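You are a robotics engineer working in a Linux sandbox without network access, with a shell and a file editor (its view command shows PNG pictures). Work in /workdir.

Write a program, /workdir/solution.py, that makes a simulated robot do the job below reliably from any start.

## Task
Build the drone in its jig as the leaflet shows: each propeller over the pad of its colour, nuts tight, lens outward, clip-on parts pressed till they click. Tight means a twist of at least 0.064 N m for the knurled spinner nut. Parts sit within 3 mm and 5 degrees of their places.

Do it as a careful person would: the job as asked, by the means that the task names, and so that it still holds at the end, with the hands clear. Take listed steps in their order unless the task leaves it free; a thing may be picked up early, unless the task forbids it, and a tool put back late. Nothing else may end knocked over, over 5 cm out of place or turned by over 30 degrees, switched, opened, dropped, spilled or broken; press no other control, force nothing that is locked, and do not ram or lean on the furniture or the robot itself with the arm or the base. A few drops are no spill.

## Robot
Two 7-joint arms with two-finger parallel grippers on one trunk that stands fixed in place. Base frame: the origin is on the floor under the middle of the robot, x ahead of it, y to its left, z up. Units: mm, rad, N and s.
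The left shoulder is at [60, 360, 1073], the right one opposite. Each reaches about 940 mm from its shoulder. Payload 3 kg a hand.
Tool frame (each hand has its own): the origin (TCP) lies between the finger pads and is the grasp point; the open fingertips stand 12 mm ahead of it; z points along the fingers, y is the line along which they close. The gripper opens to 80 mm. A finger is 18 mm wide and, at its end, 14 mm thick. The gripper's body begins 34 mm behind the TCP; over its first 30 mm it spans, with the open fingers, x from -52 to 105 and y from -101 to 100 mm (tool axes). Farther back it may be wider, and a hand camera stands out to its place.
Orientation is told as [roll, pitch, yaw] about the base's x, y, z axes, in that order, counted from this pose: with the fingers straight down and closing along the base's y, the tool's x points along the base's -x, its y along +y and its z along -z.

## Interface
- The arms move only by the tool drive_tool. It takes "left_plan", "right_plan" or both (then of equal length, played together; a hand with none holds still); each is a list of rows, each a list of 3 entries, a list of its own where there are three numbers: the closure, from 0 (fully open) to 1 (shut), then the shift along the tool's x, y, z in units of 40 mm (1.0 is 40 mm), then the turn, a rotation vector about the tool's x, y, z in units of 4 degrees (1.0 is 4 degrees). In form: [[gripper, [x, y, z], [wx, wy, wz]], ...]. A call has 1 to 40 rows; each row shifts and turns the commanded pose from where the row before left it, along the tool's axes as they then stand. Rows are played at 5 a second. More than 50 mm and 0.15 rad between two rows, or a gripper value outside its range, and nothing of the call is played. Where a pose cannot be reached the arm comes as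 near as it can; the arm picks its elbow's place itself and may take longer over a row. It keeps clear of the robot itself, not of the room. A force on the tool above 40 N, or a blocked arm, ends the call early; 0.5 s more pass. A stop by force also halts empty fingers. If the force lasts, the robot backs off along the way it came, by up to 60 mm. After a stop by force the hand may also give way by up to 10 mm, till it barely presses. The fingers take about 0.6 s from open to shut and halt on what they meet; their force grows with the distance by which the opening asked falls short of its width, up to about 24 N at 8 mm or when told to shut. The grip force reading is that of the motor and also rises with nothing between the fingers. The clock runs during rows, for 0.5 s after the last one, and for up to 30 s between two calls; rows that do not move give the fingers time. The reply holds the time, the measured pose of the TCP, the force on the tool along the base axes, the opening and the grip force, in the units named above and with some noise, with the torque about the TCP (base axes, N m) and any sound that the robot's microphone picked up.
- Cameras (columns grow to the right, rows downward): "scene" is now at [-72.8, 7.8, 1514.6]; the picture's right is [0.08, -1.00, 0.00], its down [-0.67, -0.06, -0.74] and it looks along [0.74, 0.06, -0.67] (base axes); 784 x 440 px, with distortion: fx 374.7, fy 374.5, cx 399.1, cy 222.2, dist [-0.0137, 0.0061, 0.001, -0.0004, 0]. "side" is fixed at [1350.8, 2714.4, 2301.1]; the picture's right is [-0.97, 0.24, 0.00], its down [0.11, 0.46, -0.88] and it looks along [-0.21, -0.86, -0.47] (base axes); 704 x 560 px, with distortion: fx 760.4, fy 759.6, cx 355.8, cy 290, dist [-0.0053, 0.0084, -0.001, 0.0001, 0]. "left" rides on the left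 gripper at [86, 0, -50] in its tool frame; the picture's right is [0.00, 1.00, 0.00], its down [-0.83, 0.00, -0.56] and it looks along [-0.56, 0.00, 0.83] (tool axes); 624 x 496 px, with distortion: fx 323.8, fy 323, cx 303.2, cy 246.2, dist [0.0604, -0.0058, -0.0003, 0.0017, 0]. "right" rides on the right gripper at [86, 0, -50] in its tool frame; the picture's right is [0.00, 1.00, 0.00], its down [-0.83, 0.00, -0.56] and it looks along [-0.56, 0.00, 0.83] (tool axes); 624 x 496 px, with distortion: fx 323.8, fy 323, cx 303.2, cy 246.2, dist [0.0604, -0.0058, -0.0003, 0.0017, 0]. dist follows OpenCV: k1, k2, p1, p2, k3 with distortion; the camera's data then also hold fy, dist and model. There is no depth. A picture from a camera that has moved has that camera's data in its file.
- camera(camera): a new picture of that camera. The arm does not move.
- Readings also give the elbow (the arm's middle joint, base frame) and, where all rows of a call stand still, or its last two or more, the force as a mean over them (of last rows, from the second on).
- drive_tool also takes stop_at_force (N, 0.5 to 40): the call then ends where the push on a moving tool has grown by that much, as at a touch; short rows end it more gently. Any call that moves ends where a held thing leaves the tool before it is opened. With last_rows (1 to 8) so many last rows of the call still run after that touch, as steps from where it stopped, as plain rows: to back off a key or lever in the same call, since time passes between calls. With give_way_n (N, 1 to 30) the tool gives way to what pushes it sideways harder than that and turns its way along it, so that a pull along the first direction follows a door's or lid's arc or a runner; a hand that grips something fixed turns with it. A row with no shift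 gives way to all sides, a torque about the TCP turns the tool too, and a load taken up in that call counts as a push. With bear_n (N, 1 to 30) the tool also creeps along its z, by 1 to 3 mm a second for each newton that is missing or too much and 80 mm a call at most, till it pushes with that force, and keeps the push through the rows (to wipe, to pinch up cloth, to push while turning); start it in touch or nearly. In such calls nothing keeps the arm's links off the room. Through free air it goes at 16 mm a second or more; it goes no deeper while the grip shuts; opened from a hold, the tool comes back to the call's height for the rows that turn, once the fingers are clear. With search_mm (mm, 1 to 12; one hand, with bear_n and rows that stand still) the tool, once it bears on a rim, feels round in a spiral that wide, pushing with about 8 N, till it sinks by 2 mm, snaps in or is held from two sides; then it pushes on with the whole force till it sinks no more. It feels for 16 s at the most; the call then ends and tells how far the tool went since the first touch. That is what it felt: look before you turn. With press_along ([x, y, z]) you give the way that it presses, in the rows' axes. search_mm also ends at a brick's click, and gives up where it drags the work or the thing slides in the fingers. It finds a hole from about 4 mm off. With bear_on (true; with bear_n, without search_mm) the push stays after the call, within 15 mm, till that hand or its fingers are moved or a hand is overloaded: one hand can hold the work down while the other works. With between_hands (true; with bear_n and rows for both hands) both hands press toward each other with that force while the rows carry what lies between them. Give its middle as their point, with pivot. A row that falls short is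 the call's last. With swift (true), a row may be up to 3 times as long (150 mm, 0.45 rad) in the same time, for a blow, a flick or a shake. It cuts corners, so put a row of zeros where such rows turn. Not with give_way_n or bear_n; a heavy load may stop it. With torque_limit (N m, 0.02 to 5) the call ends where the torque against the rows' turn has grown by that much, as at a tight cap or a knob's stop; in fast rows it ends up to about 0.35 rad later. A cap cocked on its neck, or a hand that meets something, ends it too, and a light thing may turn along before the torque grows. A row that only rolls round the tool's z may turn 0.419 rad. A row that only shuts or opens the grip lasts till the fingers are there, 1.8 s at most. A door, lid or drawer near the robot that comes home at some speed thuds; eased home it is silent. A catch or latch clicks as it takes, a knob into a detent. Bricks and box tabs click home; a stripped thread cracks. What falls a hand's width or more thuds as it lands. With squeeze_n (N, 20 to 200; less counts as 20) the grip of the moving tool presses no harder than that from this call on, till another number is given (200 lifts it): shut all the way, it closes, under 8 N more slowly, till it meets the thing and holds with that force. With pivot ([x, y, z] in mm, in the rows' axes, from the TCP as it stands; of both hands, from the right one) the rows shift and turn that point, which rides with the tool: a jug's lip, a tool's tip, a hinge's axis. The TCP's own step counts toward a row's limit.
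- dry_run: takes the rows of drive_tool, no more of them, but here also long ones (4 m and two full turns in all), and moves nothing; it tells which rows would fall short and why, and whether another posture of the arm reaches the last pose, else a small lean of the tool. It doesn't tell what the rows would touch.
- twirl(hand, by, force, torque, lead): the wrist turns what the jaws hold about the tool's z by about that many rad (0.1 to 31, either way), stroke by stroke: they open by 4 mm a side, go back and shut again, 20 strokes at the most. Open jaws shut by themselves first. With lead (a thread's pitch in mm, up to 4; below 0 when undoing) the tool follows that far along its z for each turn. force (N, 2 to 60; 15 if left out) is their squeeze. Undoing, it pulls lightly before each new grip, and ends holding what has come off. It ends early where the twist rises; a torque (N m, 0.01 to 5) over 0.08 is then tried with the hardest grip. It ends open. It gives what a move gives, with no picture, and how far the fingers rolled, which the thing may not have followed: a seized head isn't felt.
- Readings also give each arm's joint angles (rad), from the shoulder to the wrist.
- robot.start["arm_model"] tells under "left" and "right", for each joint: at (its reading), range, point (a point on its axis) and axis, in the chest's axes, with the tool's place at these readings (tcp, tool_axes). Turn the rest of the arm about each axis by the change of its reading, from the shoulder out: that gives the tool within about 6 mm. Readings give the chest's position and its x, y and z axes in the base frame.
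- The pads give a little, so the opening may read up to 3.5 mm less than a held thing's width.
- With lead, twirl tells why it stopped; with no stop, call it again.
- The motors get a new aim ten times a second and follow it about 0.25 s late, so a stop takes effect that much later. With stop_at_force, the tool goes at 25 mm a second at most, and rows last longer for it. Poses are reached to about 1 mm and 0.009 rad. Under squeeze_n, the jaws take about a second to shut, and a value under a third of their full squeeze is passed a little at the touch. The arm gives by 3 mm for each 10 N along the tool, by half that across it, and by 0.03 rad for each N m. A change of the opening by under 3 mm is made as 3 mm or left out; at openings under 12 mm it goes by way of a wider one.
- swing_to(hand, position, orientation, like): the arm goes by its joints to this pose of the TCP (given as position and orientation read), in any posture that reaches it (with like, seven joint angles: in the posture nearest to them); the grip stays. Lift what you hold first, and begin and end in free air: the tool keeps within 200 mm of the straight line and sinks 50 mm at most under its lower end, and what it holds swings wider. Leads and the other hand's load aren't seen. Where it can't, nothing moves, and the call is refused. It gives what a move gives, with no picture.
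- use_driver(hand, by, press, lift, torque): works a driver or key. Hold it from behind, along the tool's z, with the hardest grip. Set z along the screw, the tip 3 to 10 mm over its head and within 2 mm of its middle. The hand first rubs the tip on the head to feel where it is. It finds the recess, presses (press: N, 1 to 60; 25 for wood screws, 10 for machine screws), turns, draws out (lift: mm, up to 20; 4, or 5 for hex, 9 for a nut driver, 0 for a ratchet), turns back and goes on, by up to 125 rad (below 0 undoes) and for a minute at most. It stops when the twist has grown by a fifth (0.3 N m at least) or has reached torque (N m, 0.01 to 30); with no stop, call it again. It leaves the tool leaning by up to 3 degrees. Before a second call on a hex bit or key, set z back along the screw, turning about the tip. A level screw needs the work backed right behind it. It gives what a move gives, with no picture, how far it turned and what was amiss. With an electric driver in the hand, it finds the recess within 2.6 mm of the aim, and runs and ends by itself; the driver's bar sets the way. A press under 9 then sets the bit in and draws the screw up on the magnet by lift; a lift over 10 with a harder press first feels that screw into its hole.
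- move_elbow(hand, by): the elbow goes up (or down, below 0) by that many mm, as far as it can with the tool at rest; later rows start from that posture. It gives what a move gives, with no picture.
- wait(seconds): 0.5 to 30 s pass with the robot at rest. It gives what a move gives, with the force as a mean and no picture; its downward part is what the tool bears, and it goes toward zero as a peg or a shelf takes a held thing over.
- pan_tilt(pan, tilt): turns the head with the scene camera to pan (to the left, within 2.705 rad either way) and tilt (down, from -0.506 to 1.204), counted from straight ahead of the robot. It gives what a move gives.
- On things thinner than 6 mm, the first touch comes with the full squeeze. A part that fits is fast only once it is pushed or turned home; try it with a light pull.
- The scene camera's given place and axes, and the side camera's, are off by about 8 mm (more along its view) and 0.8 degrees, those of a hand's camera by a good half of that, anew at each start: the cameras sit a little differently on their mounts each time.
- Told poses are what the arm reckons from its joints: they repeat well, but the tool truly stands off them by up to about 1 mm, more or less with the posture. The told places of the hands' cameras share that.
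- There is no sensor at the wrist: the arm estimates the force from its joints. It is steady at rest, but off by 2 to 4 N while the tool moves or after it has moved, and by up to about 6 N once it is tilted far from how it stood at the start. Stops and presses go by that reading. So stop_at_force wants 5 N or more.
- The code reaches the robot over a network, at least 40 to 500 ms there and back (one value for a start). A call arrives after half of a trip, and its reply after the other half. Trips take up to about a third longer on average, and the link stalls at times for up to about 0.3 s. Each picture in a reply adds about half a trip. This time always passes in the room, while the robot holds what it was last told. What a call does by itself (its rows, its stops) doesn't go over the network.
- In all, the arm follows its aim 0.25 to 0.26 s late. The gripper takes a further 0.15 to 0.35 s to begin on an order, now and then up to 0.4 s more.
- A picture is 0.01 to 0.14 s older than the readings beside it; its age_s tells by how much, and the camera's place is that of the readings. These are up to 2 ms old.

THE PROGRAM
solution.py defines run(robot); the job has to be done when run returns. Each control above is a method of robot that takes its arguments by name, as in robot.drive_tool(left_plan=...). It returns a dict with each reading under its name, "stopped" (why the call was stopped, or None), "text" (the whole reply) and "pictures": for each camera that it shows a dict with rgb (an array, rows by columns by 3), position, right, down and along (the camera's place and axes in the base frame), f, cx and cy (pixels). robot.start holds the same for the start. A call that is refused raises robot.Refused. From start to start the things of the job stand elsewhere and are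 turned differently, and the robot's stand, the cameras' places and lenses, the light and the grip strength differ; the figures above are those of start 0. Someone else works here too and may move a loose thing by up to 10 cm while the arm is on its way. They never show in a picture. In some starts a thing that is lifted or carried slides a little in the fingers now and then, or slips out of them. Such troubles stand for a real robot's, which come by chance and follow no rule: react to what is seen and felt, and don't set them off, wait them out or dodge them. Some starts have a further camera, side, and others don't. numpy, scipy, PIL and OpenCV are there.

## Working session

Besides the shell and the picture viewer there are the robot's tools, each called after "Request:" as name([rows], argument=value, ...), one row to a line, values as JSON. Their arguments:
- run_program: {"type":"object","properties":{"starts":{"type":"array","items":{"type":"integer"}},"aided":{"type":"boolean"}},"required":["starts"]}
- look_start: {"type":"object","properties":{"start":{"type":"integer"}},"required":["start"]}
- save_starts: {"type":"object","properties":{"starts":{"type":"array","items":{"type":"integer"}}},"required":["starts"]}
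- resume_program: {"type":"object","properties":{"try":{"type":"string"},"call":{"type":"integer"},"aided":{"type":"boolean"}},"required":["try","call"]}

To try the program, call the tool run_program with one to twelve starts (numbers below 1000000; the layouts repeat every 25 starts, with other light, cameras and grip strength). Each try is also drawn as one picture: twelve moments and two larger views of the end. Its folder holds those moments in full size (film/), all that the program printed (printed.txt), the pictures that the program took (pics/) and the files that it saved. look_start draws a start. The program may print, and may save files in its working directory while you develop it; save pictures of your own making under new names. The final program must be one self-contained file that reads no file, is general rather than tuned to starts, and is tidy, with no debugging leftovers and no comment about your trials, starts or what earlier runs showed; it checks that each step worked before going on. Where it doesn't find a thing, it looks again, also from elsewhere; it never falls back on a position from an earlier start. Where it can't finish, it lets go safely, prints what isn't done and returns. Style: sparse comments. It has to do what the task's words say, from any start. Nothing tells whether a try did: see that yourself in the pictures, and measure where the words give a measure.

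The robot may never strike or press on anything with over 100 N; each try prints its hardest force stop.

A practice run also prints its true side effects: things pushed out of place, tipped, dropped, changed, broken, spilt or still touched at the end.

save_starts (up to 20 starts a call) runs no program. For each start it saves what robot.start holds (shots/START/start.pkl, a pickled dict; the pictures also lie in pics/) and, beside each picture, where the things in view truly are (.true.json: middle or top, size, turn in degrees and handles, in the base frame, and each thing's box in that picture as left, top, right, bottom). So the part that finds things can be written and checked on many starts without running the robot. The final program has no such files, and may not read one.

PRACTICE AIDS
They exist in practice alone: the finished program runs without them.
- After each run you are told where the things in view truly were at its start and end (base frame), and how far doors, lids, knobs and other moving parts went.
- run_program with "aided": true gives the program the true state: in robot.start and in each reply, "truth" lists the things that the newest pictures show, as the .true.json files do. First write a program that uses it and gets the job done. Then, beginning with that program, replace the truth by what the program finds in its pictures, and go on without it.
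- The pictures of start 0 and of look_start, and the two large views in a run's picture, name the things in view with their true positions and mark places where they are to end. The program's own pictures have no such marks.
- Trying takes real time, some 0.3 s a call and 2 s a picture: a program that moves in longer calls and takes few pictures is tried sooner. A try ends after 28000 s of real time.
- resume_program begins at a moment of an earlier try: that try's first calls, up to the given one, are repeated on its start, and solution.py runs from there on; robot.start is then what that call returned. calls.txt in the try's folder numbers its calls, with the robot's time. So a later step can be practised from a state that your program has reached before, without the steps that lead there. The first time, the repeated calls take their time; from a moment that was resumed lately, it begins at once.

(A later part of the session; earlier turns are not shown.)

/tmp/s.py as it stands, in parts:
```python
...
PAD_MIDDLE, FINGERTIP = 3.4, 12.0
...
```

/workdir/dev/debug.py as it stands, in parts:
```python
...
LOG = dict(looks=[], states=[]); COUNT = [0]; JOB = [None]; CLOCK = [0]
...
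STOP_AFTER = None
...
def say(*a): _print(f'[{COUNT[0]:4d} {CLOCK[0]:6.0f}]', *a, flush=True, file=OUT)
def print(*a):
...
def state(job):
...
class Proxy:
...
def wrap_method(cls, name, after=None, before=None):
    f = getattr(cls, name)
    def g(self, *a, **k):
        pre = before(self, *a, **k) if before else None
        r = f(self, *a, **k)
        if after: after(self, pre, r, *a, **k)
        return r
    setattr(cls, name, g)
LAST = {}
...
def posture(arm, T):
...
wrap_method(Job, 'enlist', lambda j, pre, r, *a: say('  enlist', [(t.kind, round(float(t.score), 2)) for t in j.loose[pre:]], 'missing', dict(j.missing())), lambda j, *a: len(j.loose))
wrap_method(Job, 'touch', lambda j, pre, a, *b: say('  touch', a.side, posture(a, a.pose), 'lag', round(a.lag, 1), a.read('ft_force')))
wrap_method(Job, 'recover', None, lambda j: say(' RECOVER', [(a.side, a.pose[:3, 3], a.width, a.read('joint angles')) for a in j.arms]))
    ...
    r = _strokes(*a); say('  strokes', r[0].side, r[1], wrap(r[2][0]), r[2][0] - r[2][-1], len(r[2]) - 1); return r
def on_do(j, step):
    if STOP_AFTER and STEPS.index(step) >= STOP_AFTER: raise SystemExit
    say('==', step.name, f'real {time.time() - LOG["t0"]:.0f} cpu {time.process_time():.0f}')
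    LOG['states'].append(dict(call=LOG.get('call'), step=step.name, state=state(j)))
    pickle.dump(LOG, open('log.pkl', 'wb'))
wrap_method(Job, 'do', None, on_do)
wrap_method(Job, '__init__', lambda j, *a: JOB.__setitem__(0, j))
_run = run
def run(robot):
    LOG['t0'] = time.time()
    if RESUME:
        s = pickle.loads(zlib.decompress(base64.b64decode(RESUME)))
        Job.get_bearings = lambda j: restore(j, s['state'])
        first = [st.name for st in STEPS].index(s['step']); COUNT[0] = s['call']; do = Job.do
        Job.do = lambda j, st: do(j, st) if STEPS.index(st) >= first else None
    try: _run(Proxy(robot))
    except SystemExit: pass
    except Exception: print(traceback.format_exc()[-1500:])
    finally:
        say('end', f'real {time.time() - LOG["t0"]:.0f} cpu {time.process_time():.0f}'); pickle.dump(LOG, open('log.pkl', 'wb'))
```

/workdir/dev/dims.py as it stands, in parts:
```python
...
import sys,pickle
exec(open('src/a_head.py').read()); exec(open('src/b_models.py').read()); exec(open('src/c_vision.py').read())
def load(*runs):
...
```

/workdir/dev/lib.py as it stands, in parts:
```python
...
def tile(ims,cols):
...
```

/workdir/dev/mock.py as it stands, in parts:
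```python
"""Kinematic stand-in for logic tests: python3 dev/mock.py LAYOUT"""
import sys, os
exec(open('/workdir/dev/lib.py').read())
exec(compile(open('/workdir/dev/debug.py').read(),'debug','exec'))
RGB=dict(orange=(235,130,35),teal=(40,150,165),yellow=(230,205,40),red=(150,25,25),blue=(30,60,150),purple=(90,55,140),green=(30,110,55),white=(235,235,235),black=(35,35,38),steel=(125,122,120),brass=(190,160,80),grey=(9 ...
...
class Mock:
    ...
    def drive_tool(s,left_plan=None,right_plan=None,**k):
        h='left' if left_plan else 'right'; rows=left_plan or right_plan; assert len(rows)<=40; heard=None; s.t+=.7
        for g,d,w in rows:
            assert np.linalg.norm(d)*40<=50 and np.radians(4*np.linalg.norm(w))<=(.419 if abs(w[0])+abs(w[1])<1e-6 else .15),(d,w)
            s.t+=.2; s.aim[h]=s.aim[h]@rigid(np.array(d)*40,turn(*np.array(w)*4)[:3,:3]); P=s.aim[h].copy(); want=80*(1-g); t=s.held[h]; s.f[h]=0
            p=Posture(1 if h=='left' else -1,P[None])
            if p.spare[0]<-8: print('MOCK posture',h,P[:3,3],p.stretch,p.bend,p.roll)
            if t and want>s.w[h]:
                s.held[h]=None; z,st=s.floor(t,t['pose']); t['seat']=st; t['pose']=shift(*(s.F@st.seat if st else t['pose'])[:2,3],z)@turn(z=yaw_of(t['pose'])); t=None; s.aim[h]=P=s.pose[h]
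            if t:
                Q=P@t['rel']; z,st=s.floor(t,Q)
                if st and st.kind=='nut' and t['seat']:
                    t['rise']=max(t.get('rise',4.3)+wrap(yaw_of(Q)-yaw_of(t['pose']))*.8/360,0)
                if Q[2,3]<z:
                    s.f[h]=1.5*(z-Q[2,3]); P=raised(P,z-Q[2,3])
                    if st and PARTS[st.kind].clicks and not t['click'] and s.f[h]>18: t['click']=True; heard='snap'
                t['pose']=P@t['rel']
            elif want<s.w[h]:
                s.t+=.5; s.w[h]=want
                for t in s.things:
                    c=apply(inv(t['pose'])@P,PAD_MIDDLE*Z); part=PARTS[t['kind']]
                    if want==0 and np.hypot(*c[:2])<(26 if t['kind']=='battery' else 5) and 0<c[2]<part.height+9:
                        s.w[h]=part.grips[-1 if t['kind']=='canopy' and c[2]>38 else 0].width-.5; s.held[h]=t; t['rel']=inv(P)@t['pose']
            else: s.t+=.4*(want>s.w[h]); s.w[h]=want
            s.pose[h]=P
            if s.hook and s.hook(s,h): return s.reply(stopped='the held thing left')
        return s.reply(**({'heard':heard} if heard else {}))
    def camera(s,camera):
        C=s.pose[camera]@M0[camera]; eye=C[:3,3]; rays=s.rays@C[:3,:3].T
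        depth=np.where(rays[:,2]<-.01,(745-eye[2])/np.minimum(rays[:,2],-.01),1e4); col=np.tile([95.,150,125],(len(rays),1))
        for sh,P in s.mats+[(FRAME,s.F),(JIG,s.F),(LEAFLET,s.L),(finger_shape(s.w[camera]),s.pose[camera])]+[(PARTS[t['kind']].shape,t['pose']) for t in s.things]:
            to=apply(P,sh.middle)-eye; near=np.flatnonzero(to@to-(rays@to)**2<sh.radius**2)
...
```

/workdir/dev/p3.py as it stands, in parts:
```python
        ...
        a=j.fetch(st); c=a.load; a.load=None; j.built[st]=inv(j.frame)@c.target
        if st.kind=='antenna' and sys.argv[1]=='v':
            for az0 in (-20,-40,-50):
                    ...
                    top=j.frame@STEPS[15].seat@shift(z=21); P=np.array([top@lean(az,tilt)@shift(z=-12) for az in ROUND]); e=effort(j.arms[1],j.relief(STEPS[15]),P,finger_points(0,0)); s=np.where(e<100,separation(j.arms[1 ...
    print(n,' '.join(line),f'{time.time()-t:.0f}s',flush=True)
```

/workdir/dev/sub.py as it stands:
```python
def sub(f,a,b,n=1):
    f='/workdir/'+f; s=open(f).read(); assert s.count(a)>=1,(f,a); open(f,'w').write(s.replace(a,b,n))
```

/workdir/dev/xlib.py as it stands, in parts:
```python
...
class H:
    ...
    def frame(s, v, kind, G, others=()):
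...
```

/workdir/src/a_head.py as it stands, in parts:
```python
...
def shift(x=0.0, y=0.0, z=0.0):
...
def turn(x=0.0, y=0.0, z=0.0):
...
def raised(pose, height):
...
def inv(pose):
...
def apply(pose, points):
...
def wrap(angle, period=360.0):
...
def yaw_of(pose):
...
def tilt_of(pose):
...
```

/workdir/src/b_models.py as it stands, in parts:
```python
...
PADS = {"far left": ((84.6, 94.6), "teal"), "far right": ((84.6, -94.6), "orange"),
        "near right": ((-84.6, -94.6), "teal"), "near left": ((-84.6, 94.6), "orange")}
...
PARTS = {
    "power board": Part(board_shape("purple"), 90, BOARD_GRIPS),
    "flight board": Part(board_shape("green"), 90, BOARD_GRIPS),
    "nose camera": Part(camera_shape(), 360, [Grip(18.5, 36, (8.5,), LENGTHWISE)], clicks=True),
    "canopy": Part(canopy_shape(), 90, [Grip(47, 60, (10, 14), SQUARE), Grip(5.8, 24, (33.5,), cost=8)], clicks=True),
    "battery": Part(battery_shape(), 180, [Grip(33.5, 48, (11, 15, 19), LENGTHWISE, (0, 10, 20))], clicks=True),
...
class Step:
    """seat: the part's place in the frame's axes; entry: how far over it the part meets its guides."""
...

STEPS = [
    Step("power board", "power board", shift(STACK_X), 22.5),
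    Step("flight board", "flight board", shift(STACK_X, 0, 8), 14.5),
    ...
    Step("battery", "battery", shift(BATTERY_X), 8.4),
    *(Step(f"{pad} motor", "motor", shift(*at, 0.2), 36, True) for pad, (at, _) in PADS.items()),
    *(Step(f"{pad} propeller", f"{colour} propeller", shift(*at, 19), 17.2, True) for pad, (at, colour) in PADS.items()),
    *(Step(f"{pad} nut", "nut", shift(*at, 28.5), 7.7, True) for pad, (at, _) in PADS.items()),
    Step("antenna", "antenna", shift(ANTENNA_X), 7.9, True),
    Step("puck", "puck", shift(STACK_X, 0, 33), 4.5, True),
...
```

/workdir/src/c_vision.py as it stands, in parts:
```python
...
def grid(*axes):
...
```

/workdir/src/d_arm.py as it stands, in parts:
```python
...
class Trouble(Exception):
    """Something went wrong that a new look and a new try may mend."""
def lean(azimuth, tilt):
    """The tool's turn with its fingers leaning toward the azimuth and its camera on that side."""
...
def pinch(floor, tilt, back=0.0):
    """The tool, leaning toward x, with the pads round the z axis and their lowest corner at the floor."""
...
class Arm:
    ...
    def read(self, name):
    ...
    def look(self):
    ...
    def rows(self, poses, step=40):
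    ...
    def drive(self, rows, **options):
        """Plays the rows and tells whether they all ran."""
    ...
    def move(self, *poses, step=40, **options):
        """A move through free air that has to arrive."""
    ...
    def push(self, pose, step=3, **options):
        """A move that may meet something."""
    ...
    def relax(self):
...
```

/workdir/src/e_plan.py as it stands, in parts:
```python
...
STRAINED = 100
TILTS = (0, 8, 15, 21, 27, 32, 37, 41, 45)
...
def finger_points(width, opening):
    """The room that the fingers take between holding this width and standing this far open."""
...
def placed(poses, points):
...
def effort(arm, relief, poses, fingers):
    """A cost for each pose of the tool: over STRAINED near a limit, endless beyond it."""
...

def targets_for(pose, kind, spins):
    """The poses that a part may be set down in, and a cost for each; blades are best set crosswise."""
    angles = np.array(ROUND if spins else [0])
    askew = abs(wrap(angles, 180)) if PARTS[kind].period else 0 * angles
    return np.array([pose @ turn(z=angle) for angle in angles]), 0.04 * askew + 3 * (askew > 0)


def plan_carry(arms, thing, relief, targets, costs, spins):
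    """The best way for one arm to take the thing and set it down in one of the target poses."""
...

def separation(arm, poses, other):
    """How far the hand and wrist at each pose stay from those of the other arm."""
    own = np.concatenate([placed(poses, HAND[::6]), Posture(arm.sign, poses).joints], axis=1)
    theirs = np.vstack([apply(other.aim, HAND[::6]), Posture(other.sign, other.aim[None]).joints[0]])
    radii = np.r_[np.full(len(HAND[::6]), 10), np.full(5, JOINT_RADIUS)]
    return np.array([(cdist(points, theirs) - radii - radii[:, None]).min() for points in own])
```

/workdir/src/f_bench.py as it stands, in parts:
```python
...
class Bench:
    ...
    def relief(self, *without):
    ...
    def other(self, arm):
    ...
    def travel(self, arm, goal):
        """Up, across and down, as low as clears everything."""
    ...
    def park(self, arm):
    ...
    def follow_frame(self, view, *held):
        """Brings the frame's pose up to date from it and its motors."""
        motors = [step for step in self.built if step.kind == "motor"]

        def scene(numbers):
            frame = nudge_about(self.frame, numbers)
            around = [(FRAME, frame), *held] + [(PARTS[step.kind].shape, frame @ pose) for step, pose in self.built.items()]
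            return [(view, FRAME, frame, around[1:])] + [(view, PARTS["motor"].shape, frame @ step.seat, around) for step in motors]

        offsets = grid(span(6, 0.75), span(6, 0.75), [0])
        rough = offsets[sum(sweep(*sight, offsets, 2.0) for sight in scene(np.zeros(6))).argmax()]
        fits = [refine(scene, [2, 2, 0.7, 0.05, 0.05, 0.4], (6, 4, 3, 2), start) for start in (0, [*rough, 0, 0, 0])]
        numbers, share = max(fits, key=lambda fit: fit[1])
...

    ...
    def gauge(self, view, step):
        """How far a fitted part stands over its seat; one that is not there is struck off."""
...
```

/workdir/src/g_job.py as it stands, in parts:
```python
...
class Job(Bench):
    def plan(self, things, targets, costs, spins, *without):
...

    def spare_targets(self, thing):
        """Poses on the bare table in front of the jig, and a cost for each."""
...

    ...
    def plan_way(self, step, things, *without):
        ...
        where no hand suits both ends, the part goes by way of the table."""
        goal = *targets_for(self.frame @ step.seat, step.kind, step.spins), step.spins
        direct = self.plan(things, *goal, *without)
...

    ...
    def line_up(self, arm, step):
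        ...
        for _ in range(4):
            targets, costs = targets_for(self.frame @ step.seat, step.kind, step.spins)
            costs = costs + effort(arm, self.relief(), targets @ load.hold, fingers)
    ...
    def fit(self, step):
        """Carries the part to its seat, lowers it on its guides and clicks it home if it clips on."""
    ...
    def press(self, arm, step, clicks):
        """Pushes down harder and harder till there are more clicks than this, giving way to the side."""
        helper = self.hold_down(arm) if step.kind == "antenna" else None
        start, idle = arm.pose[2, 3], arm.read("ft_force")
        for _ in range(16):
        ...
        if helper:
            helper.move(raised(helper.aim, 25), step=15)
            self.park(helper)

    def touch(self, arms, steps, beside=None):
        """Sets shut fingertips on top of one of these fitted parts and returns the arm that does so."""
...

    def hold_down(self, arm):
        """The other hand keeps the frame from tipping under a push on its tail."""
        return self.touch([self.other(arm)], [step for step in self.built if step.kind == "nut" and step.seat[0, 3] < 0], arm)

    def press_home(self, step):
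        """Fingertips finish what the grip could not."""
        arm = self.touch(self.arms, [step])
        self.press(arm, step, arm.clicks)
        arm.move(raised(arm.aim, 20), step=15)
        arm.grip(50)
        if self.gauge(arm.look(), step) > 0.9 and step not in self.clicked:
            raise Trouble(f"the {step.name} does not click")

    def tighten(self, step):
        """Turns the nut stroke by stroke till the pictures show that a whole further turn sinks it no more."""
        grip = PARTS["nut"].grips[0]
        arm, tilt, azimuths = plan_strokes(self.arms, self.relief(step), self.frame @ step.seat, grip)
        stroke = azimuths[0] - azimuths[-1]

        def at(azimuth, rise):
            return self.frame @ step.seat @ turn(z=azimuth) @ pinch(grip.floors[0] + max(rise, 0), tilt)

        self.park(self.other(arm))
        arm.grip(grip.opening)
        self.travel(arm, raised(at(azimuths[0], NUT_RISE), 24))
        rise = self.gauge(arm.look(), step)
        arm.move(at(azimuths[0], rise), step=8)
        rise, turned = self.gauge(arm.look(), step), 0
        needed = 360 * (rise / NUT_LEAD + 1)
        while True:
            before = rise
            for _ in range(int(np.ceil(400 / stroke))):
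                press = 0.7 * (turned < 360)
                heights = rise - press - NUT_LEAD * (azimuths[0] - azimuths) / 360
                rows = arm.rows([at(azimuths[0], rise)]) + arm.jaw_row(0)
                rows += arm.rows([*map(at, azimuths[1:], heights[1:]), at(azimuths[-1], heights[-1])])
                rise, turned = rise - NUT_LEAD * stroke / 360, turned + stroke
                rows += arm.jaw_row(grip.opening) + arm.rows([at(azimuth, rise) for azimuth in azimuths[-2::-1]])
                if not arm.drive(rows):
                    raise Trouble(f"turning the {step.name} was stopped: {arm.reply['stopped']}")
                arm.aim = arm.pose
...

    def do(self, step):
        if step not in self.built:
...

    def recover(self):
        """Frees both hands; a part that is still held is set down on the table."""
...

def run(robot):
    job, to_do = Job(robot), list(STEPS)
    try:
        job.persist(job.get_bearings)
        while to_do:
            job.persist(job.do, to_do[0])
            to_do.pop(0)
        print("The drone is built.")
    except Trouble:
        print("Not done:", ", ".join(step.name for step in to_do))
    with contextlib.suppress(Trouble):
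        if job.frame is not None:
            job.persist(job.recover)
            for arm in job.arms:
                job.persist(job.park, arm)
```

```bash
cd /workdir && python3 - <<'EOF'
exec(open('/workdir/dev/sub.py').read())
sub('src/e_plan.py','''def targets_for(pose, kind, spins):
    """The poses that a part may be set down in, and a cost for each; blades are best set crosswise."""
    angles = np.array(ROUND if spins else [0])
    askew = abs(wrap(angles, 180)) if PARTS[kind].period else 0 * angles
    return np.array([pose @ turn(z=angle) for angle in angles]), 0.04 * askew + 3 * (askew > 0)


''','')
sub('src/e_plan.py','''def separation(''','''def plan_sweep(arms, relief, propeller, angle):
    """The arm and the poses with which shut fingertips push a blade round by this angle."""
    plans = []
    bearings = np.linspace(-14 * np.sign(angle), angle, int(abs(angle) / 6) + 4)
    for arm, blade, azimuth, tilt in itertools.product(arms, (90, 270), ROUND[::3], TILTS[:7]):
        slant, axes = np.radians(tilt), lean(azimuth, tilt)
        section = apply(turn(z=azimuth), grid([-8.65 / np.cos(slant), 8.65 / np.cos(slant)], [-14.5, 14.5], [0]))
        poses = []
        for bearing in bearings:
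            blade_axes = propeller @ turn(z=blade + bearing)
            behind = -np.sign(angle) * (7.4 + (section @ blade_axes[:3, 1]).max())
            depth = (4.5 + 8.65 * np.sin(slant)) / np.cos(slant)
            poses.append(shift(*apply(blade_axes, (42, behind, 5))) @ axes @ shift(z=depth - FINGERTIP))
        plans.append((effort(arm, relief, np.array(poses[::2]), finger_points(0, 0)).max() + 0.1 * tilt, arm, poses))
    cost, arm, poses = min(plans, key=lambda plan: plan[0])
    return (arm, poses) if cost < STRAINED else (None, None)


def separation(''')
s=open('/workdir/src/g_job.py').read()
s=s.replace('''    def spare_targets(''','''    def seat_targets(self, step):
        """The poses that the part may take on its seat, and a cost for each: blades are best set crosswise,
        but not where they would overhang parts that are still to be fetched."""
        angles = np.array(ROUND if step.spins else [0])
        targets, costs = np.array([self.frame @ step.seat @ turn(z=angle) for angle in angles]), np.zeros(len(angles))
        if "propeller" in step.kind:
            askew, tips = abs(wrap(angles, 180)), placed(targets, np.array([(0, 60, 0), (0, -60, 0)]))
            costs += 0.02 * askew + 2 * (askew > 0)
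            for thing in self.loose:
                costs += 0.15 * np.maximum(105 - np.linalg.norm(tips[..., :2] - thing.pose[:2, 3], axis=2).min(1), 0)
        return targets, costs - costs.min()

    def spare_targets(''',1)
s=s.replace("*targets_for(self.frame @ step.seat, step.kind, step.spins), step.spins","*self.seat_targets(step), step.spins")
s=s.replace("targets, costs = targets_for(self.frame @ step.seat, step.kind, step.spins)","targets, costs = self.seat_targets(step)")
a=s.index('    def touch(self, arms'); b=s.index('    def tighten(self, step):')
s=s[:a]+'''    def hold_down(self, arm):
        """This arm grips a near nut, so that the frame can't tip under the other's push on its tail."""
        grip, ways = PARTS["nut"].grips[0], []
        for step in NUTS[2:]:
            poses = np.array([self.frame @ step.seat @ turn(z=azimuth) @ pinch(grip.floors[0] + 1, tilt)
                              for azimuth in ROUND for tilt in TILTS])
            costs = effort(arm, self.relief(step), poses, finger_points(grip.width, grip.opening))
            free = costs < STRAINED
            ways += zip(costs[free], separation(arm, poses[free], self.other(arm)), poses[free])
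        _, gap, pose = min(ways, key=lambda way: way[0] + 600 / max(way[1], 1), default=(0, 0, None))
        if gap < 8:
            raise Trouble("there is no room to hold the frame down")
        arm.grip(grip.opening)
        self.travel(arm, raised(pose, 26))
        arm.move(pose, step=10)
        arm.grip(0)
        arm.push(raised(arm.aim, -2))

    def press_home(self, step):
        """Shut fingertips finish what the grip could not."""
        top = self.frame @ self.built[step] @ shift(z=PARTS[step.kind].height)
        poses = np.array([top @ lean(azimuth, tilt) @ shift(8 * (tilt > 0), 0, -FINGERTIP)
                          for azimuth in ROUND for tilt in TILTS])
        costs = np.array([effort(arm, self.relief(step), poses, finger_points(0, 0)) for arm in self.arms])
        side, best = np.unravel_index((costs + 0.6 * np.tile(TILTS, len(ROUND))).argmin(), costs.shape)
        if costs[side, best] > STRAINED:
            raise Trouble(f"there is no room to press on the {step.name}")
        arm = self.arms[side]
        self.park(self.other(arm))
        arm.grip(0)
        self.travel(arm, raised(poses[best], 12))
        arm.push(poses[best])
        self.press(arm, step, arm.clicks)
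        arm.move(raised(arm.aim, 20), step=15)
        arm.grip(50)
        if self.gauge(arm.look(), step) > 0.9 and step not in self.clicked:
            raise Trouble(f"the {step.name} does not go home")

    def align(self, step):
        """Turns a propeller's blades crosswise, as the leaflet draws them."""
        for _ in range(4):
            askew = wrap(yaw_of(self.built[step]), 180)
            if abs(askew) < 2.5:
                return
            for angle in (-askew, 180 * np.sign(askew) - askew):
                arm, poses = plan_sweep(self.arms, self.relief(step), self.frame @ self.built[step], angle)
                if arm:
                    break
            else:
                return
            self.park(self.other(arm))
            arm.grip(0)
            self.travel(arm, raised(poses[0], 24))
            arm.move(poses[0], step=10)
            arm.drive(arm.rows(poses[1:-2], 6) + arm.rows(poses[-2:], 1.5), stop_at_force=12)
            arm.move(poses[-3], raised(poses[-3], 40), step=15)
            arm.grip(60)
            self.gauge(arm.look(), step)

'''+s[b:]
s=s.replace('''        helper = self.hold_down(arm) if step.kind == "antenna" else None
''','''        helper = self.other(arm) if step.kind == "antenna" else None
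        if helper:
            self.hold_down(helper)
''').replace('''            helper.move(raised(helper.aim, 25), step=15)
''','''            helper.relax()
            helper.grip(helper.width + 13)
            helper.move(raised(helper.aim, 26), step=15)
''')
s=s.replace('''        grip = PARTS["nut"].grips[0]
        arm, tilt, azimuths =''','''        self.install(step)
        self.align(PROPELLERS[NUTS.index(step)])
        grip = PARTS["nut"].grips[0]
        arm, tilt, azimuths =''')
a=s.index('    def do(self, step):'); b=s.index('    def recover(self):')
s=s[:a]+'''    def install(self, step):
        if step not in self.built:
            self.fit(step)
        if PARTS[step.kind].clicks and step not in self.clicked:
            self.press_home(step)
        elif step.kind != "nut" and (self.built[step] - step.seat)[2, 3] > 2.5:
            self.press_home(step)

'''+s[b:]
a=s.index('def run(robot):')
s=s[:a]+'''def run(robot):
    job = Job(robot)
    to_do = [(job.install, step) for step in STEPS]
    after_nuts = STEPS.index(NUTS[-1]) + 1
    to_do[after_nuts:after_nuts] = [(job.tighten, step) for step in NUTS]
    try:
        job.persist(job.get_bearings)
        while to_do:
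            job.persist(*to_do[0])
            to_do.pop(0)
        print("The drone is built.")
    except Trouble:
        print("Not done:", ", ".join(f"{action.__name__} {step.name}" for action, step in to_do))
    with contextlib.suppress(Trouble):
        if job.frame is not None:
            job.persist(job.recover)
            for arm in job.arms:
                job.persist(job.park, arm)
'''
open('/workdir/src/g_job.py','w').write(s)
sub('src/b_models.py','''STEPS = [
''','''MOTORS = [Step(f"{pad} motor", "motor", shift(*at, 0.2), 36, True) for pad, (at, _) in PADS.items()]
PROPELLERS = [Step(f"{pad} propeller", f"{colour} propeller", shift(*at, 19), 17.2, True) for pad, (at, colour) in PADS.items()]
NUTS = [Step(f"{pad} nut", "nut", shift(*at, 28.5), 7.7, True) for pad, (at, _) in PADS.items()]
STEPS = [
''')
s=open('/workdir/src/b_models.py').read()
a=s.index('    *(Step(f"{pad} motor"'); b=s.index('    Step("antenna"')
open('/workdir/src/b_models.py','w').write(s[:a]+'    *MOTORS, *PROPELLERS, *NUTS,\n'+s[b:])
sub('src/f_bench.py','[step for step in self.built if step.kind == "motor"]','[step for step in MOTORS if step in self.built]')
# debug wrapper
s=open('/workdir/dev/debug.py').read()
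s=s.replace("""wrap_method(Job, 'touch', lambda j, pre, a, *b: say('  touch', a.side, posture(a, a.pose), 'lag', round(a.lag, 1), a.read('ft_force')))""",
"""wrap_method(Job, 'hold_down', lambda j, pre, r, a: say('  hold_down', a.side, posture(a, a.pose), 'sep', separation(a, a.pose[None], j.other(a)), 'w', a.width, 'lag', round(a.lag, 1), a.read('ft_force')))
wrap_method(Job, 'press_home', None, lambda j, s: say(' PRESS_HOME', s.name))
_sweep = plan_sweep
def plan_sweep(arms, relief, p, angle):
    r = _sweep(arms, relief, p, angle); say('  sweep', round(angle, 1), r[0] and (r[0].side, r[1][0][:3, 3], posture(r[0], r[1][0]), r[1][-1][:3, 3])); return r""")
a=s.index('def on_do(j, step):'); b=s.index("wrap_method(Job, '__init__'")
s=s[:a]+'''SKIP = [None]
_persist = Job.persist
def persist(j, action, *a):
    if a and isinstance(a[0], Step):
        name = f'{action.__name__} {a[0].name}'
        if SKIP[0] and name != SKIP[0]: return
        SKIP[0] = None
        if name == STOP_AFTER: raise SystemExit
        say('==', name, f'real {time.time() - LOG["t0"]:.0f} cpu {time.process_time():.0f}')
        LOG['states'].append(dict(call=LOG.get('call'), step=name, state=state(j)))
        pickle.dump(LOG, open('log.pkl', 'wb'))
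    return _persist(j, action, *a)
Job.persist = persist
'''+s[b:]
a=s.index("        first = [st.name"); b=s.index("    try: _run(")
s=s[:a]+"        SKIP[0] = s['step']; COUNT[0] = s['call']\n"+s[b:]
s=s.replace("    setattr(cls, name, g)","    g.__name__ = name; setattr(cls, name, g)")
open('/workdir/dev/debug.py','w').write(s)
s=open('/workdir/dev/p3.py').read()
a=s.index("        if st.kind=='antenna'"); b=s.index("    print(n,")
s=s[:a]+'''        if st.kind.endswith('ller'): line[-1]+=f'@{wrap(yaw_of(j.built[st]),180):.0f}'
        if st is NUTS[-1]:
            for p in PROPELLERS:
                k=wrap(yaw_of(j.built[p]),180)
                if abs(k)>2:
                    a,ps=plan_sweep(j.arms,j.relief(p),j.frame@j.built[p],-k); line.append(f'[{a.side[0]}{180-tilt_of(ps[0]):.0f}]' if a else '[NONE]'); j.built[p]=p.seat
'''+s[b:]
open('/workdir/dev/p3.py','w').write(s)
# mock: blades follow shut fingertips
sub('dev/mock.py',"            s.pose[h]=P\n","""            s.pose[h]=P
            for t in s.things:
                if s.w[h]==0 and t['seat'] and 'prop' in t['kind']:
                    for _ in range(20):
                        q=apply(inv(t['pose'])@P,grid([-8.65,0,8.65],[-14,-7,0,7,14],np.arange(-6,12.1,1))); q=q[(abs(q[:,2]-5)<1)&(abs(q[:,1])<63)&(abs(q[:,0])<7.4)]
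                        if len(q): t['pose']=t['pose']@turn(z=.5*np.sign(q[0,0]*q[0,1]))
""")
EOF
export OMP_NUM_THREADS=1; (python3 dev/p3.py q $(seq 0 12) > /tmp/a.txt 2>&1 & python3 dev/p3.py q $(seq 13 24) > /tmp/b.txt 2>&1; wait); cat /tmp/a.txt /tmp/b.txt | sed -E 's/ pow.*(tea[0-9]+l15)/ \1/'
```

```text
0 tea11l15@-80 ora18l37@60 tea9l0@-30 ora9l0@60 nut10l15 nut14r27 nut8l0 nut8l0 [l15] [l21] [r0] [l0] ant10l27 puc8r15 6s
1 tea12l15@60 ora18l37@60 tea9l0@-30 ora9l0@60 nut10l15 nut13r27 nut8l0 nut8l0 [l8] [l21] [r0] [l0] ant10l27 puc9r15 5s
2 tea11l15@60 ora18l37@60 tea9l0@-30 ora15l21S@50 nut10l15 nut15l37 nut8l0 nut8l0 [l8] [l21] [r0] [l0] ant10l27 puc9r15 4s
3 tea11l15@80 ora18l37@60 tea9l0@-30 ora11l0@80 nut10l15 nut16l37 nut8l0 nut8l0 [l8] [l21] [r0] [l0] ant10l27 puc9r15 4s
4 tea11l15@-70 ora18l37@60 tea9l0@0 ora9l0@90 nut12l21 nut13r27 nut9l0 nut10l0 [l15] [l21] [l0] ant7r0> ant10l27 puc9r15 4s
5 tea11l15@-80 ora18l37@60 tea9l0@-30 ora10l0@60 nut10l15 nut14r32 nut8l0 nut9l0 [l15] [l21] [r0] [l0] ant10l27 puc9r15 4s
6 tea10l15@60 ora18l37@60 tea9l0@0 ora17l32S@-50 nut10l15 nut15l37 nut8l0 nut8l0 [l8] [l21] [l0] ant7r0> ant10l27 puc9r15 4s
7 tea11l15@-80 ora18l37@60 tea9l0@-30 ora14l8S@70 nut11l15 nut16l37 nut10l0 nut13l0 [l15] [l21] [r0] [l0] ant10l27 puc9r15 5s
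8 tea10l15@90 ora18l37@60 tea9l0@-30 ora16l27S@70 nut10l15 nut15l37 nut8l0 nut14l32 [l8] [l21] [r0] [l0] ant10l27 puc9r15 4s
9 tea11l15@-80 ora18l37@60 tea9l0@-30 ora9l0@80 nut10l15 nut16l37 nut11l0 nut13l27 [l15] [l21] [r0] [l0] ant10l27 puc9r15 4s
10 tea11l15@-80 ora18l37@60 tea9l0@-30 ora17l27S@70 nut11l15 nut16l37 nut10l0 nut16l37 [l15] [l21] [r0] [l0] ant10l27 puc9r15 3s
11 tea11l15@60 ora18l37@60 tea9l0@-30 ora9l0@60 nut10l15 nut14r32 nut8l0 nut8l0 [l8] [l21] [r0] [l0] ant10l27 puc8r15 4s
12 tea10l15@90 ora18l37@60 tea9l0@-30 ora17l27S@80 nut10l15 nut16l37 nut8l0 nut15l37 [l8] [l21] [r0] [l0] ant10l27 puc9r15 4s
13 tea11l15@-70 ora18l37@60 tea9l0@0 ora13l15S@70 nut10l15 nut14r27 nut9l0 nut12l0 [l15] [l21] [l0] ant7r0> ant10l27 puc9r15 4s
14 tea10l15@80 ora18l37@60 tea9l0@-30 ora15l21S@40 nut10l15 nut15l37 nut8l0 nut13l27 [l8] [l21] [r0] [l0] ant10l27 puc9r15 4s
15 tea11l15@70 ora18l37@60 tea9l0@0 ora16l27S@70 nut10l15 nut15l37 nut8l0 nut11l21 [l8] [l21] [l0] ant7r0> ant10l27 puc9r15 4s
16 tea11l15@-70 ora19l37@60 tea9l0@-30 ora11l0@80 nut10l15 nut13r27 nut9l0 nut10l0 [l15] [l21] [r0] [l0] ant10l27 puc9r15 5s
17 tea11l15@60 ora18l37@60 tea9l0@-30 ora9l0@80 nut10l15 nut15l37 nut8l0 nut8l0 [l8] [l21] [r0] [l0] ant10l27 puc9r15 3s
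18 tea10l15@-80 ora18l37@60 tea9l0@-30 ora13l8S@80 nut10l15 nut14r32 nut9l0 nut12l0 [l15] [l21] [r0] [l0] ant10l27 puc9r15 4s
19 tea11l15@-70 ora18l37@60 tea9l0@-30 ora18l27S@60 nut11l15 nut16l37 nut10l0 nut16l41 [l15] [l21] [r0] [l0] ant10l27 puc9r15 5s
20 tea10l15@-80 ora18l37@60 tea9l0@-30 ora15l15S@70 nut11l15 nut16l37 nut9l0 nut13l27 [l15] [l21] [r0] [l0] ant10l27 puc9r15 4s
21 tea10l15@-80 ora18l37@60 tea9l0@-30 ora11l0@80 nut10l15 nut13r27 nut8l0 nut11l0 [l15] [l21] [r0] [l0] ant10l27 puc9r15 5s
22 tea10l15@-80 ora18l37@60 tea9l0@-30 ora14l21S@50 nut10l15 nut15l37 nut8l0 nut12l8 [l15] [l21] [r0] [l0] ant10l27 puc9r15 3s
23 tea13l15@60 ora18l37@60 tea9l0@-30 ora9l0@60 nut10l15 nut14r32 nut8l0 nut8l0 [l8] [l21] [r0] [l0] ant10l27 puc9r15 4s
24 tea11l15@-80 ora19l37@60 tea9l0@-30 ora13l8S@80 nut10l15 nut16l37 nut9l0 nut14l37 [l15] [l21] [r0] [l0] ant10l27 puc9r15 5s
```

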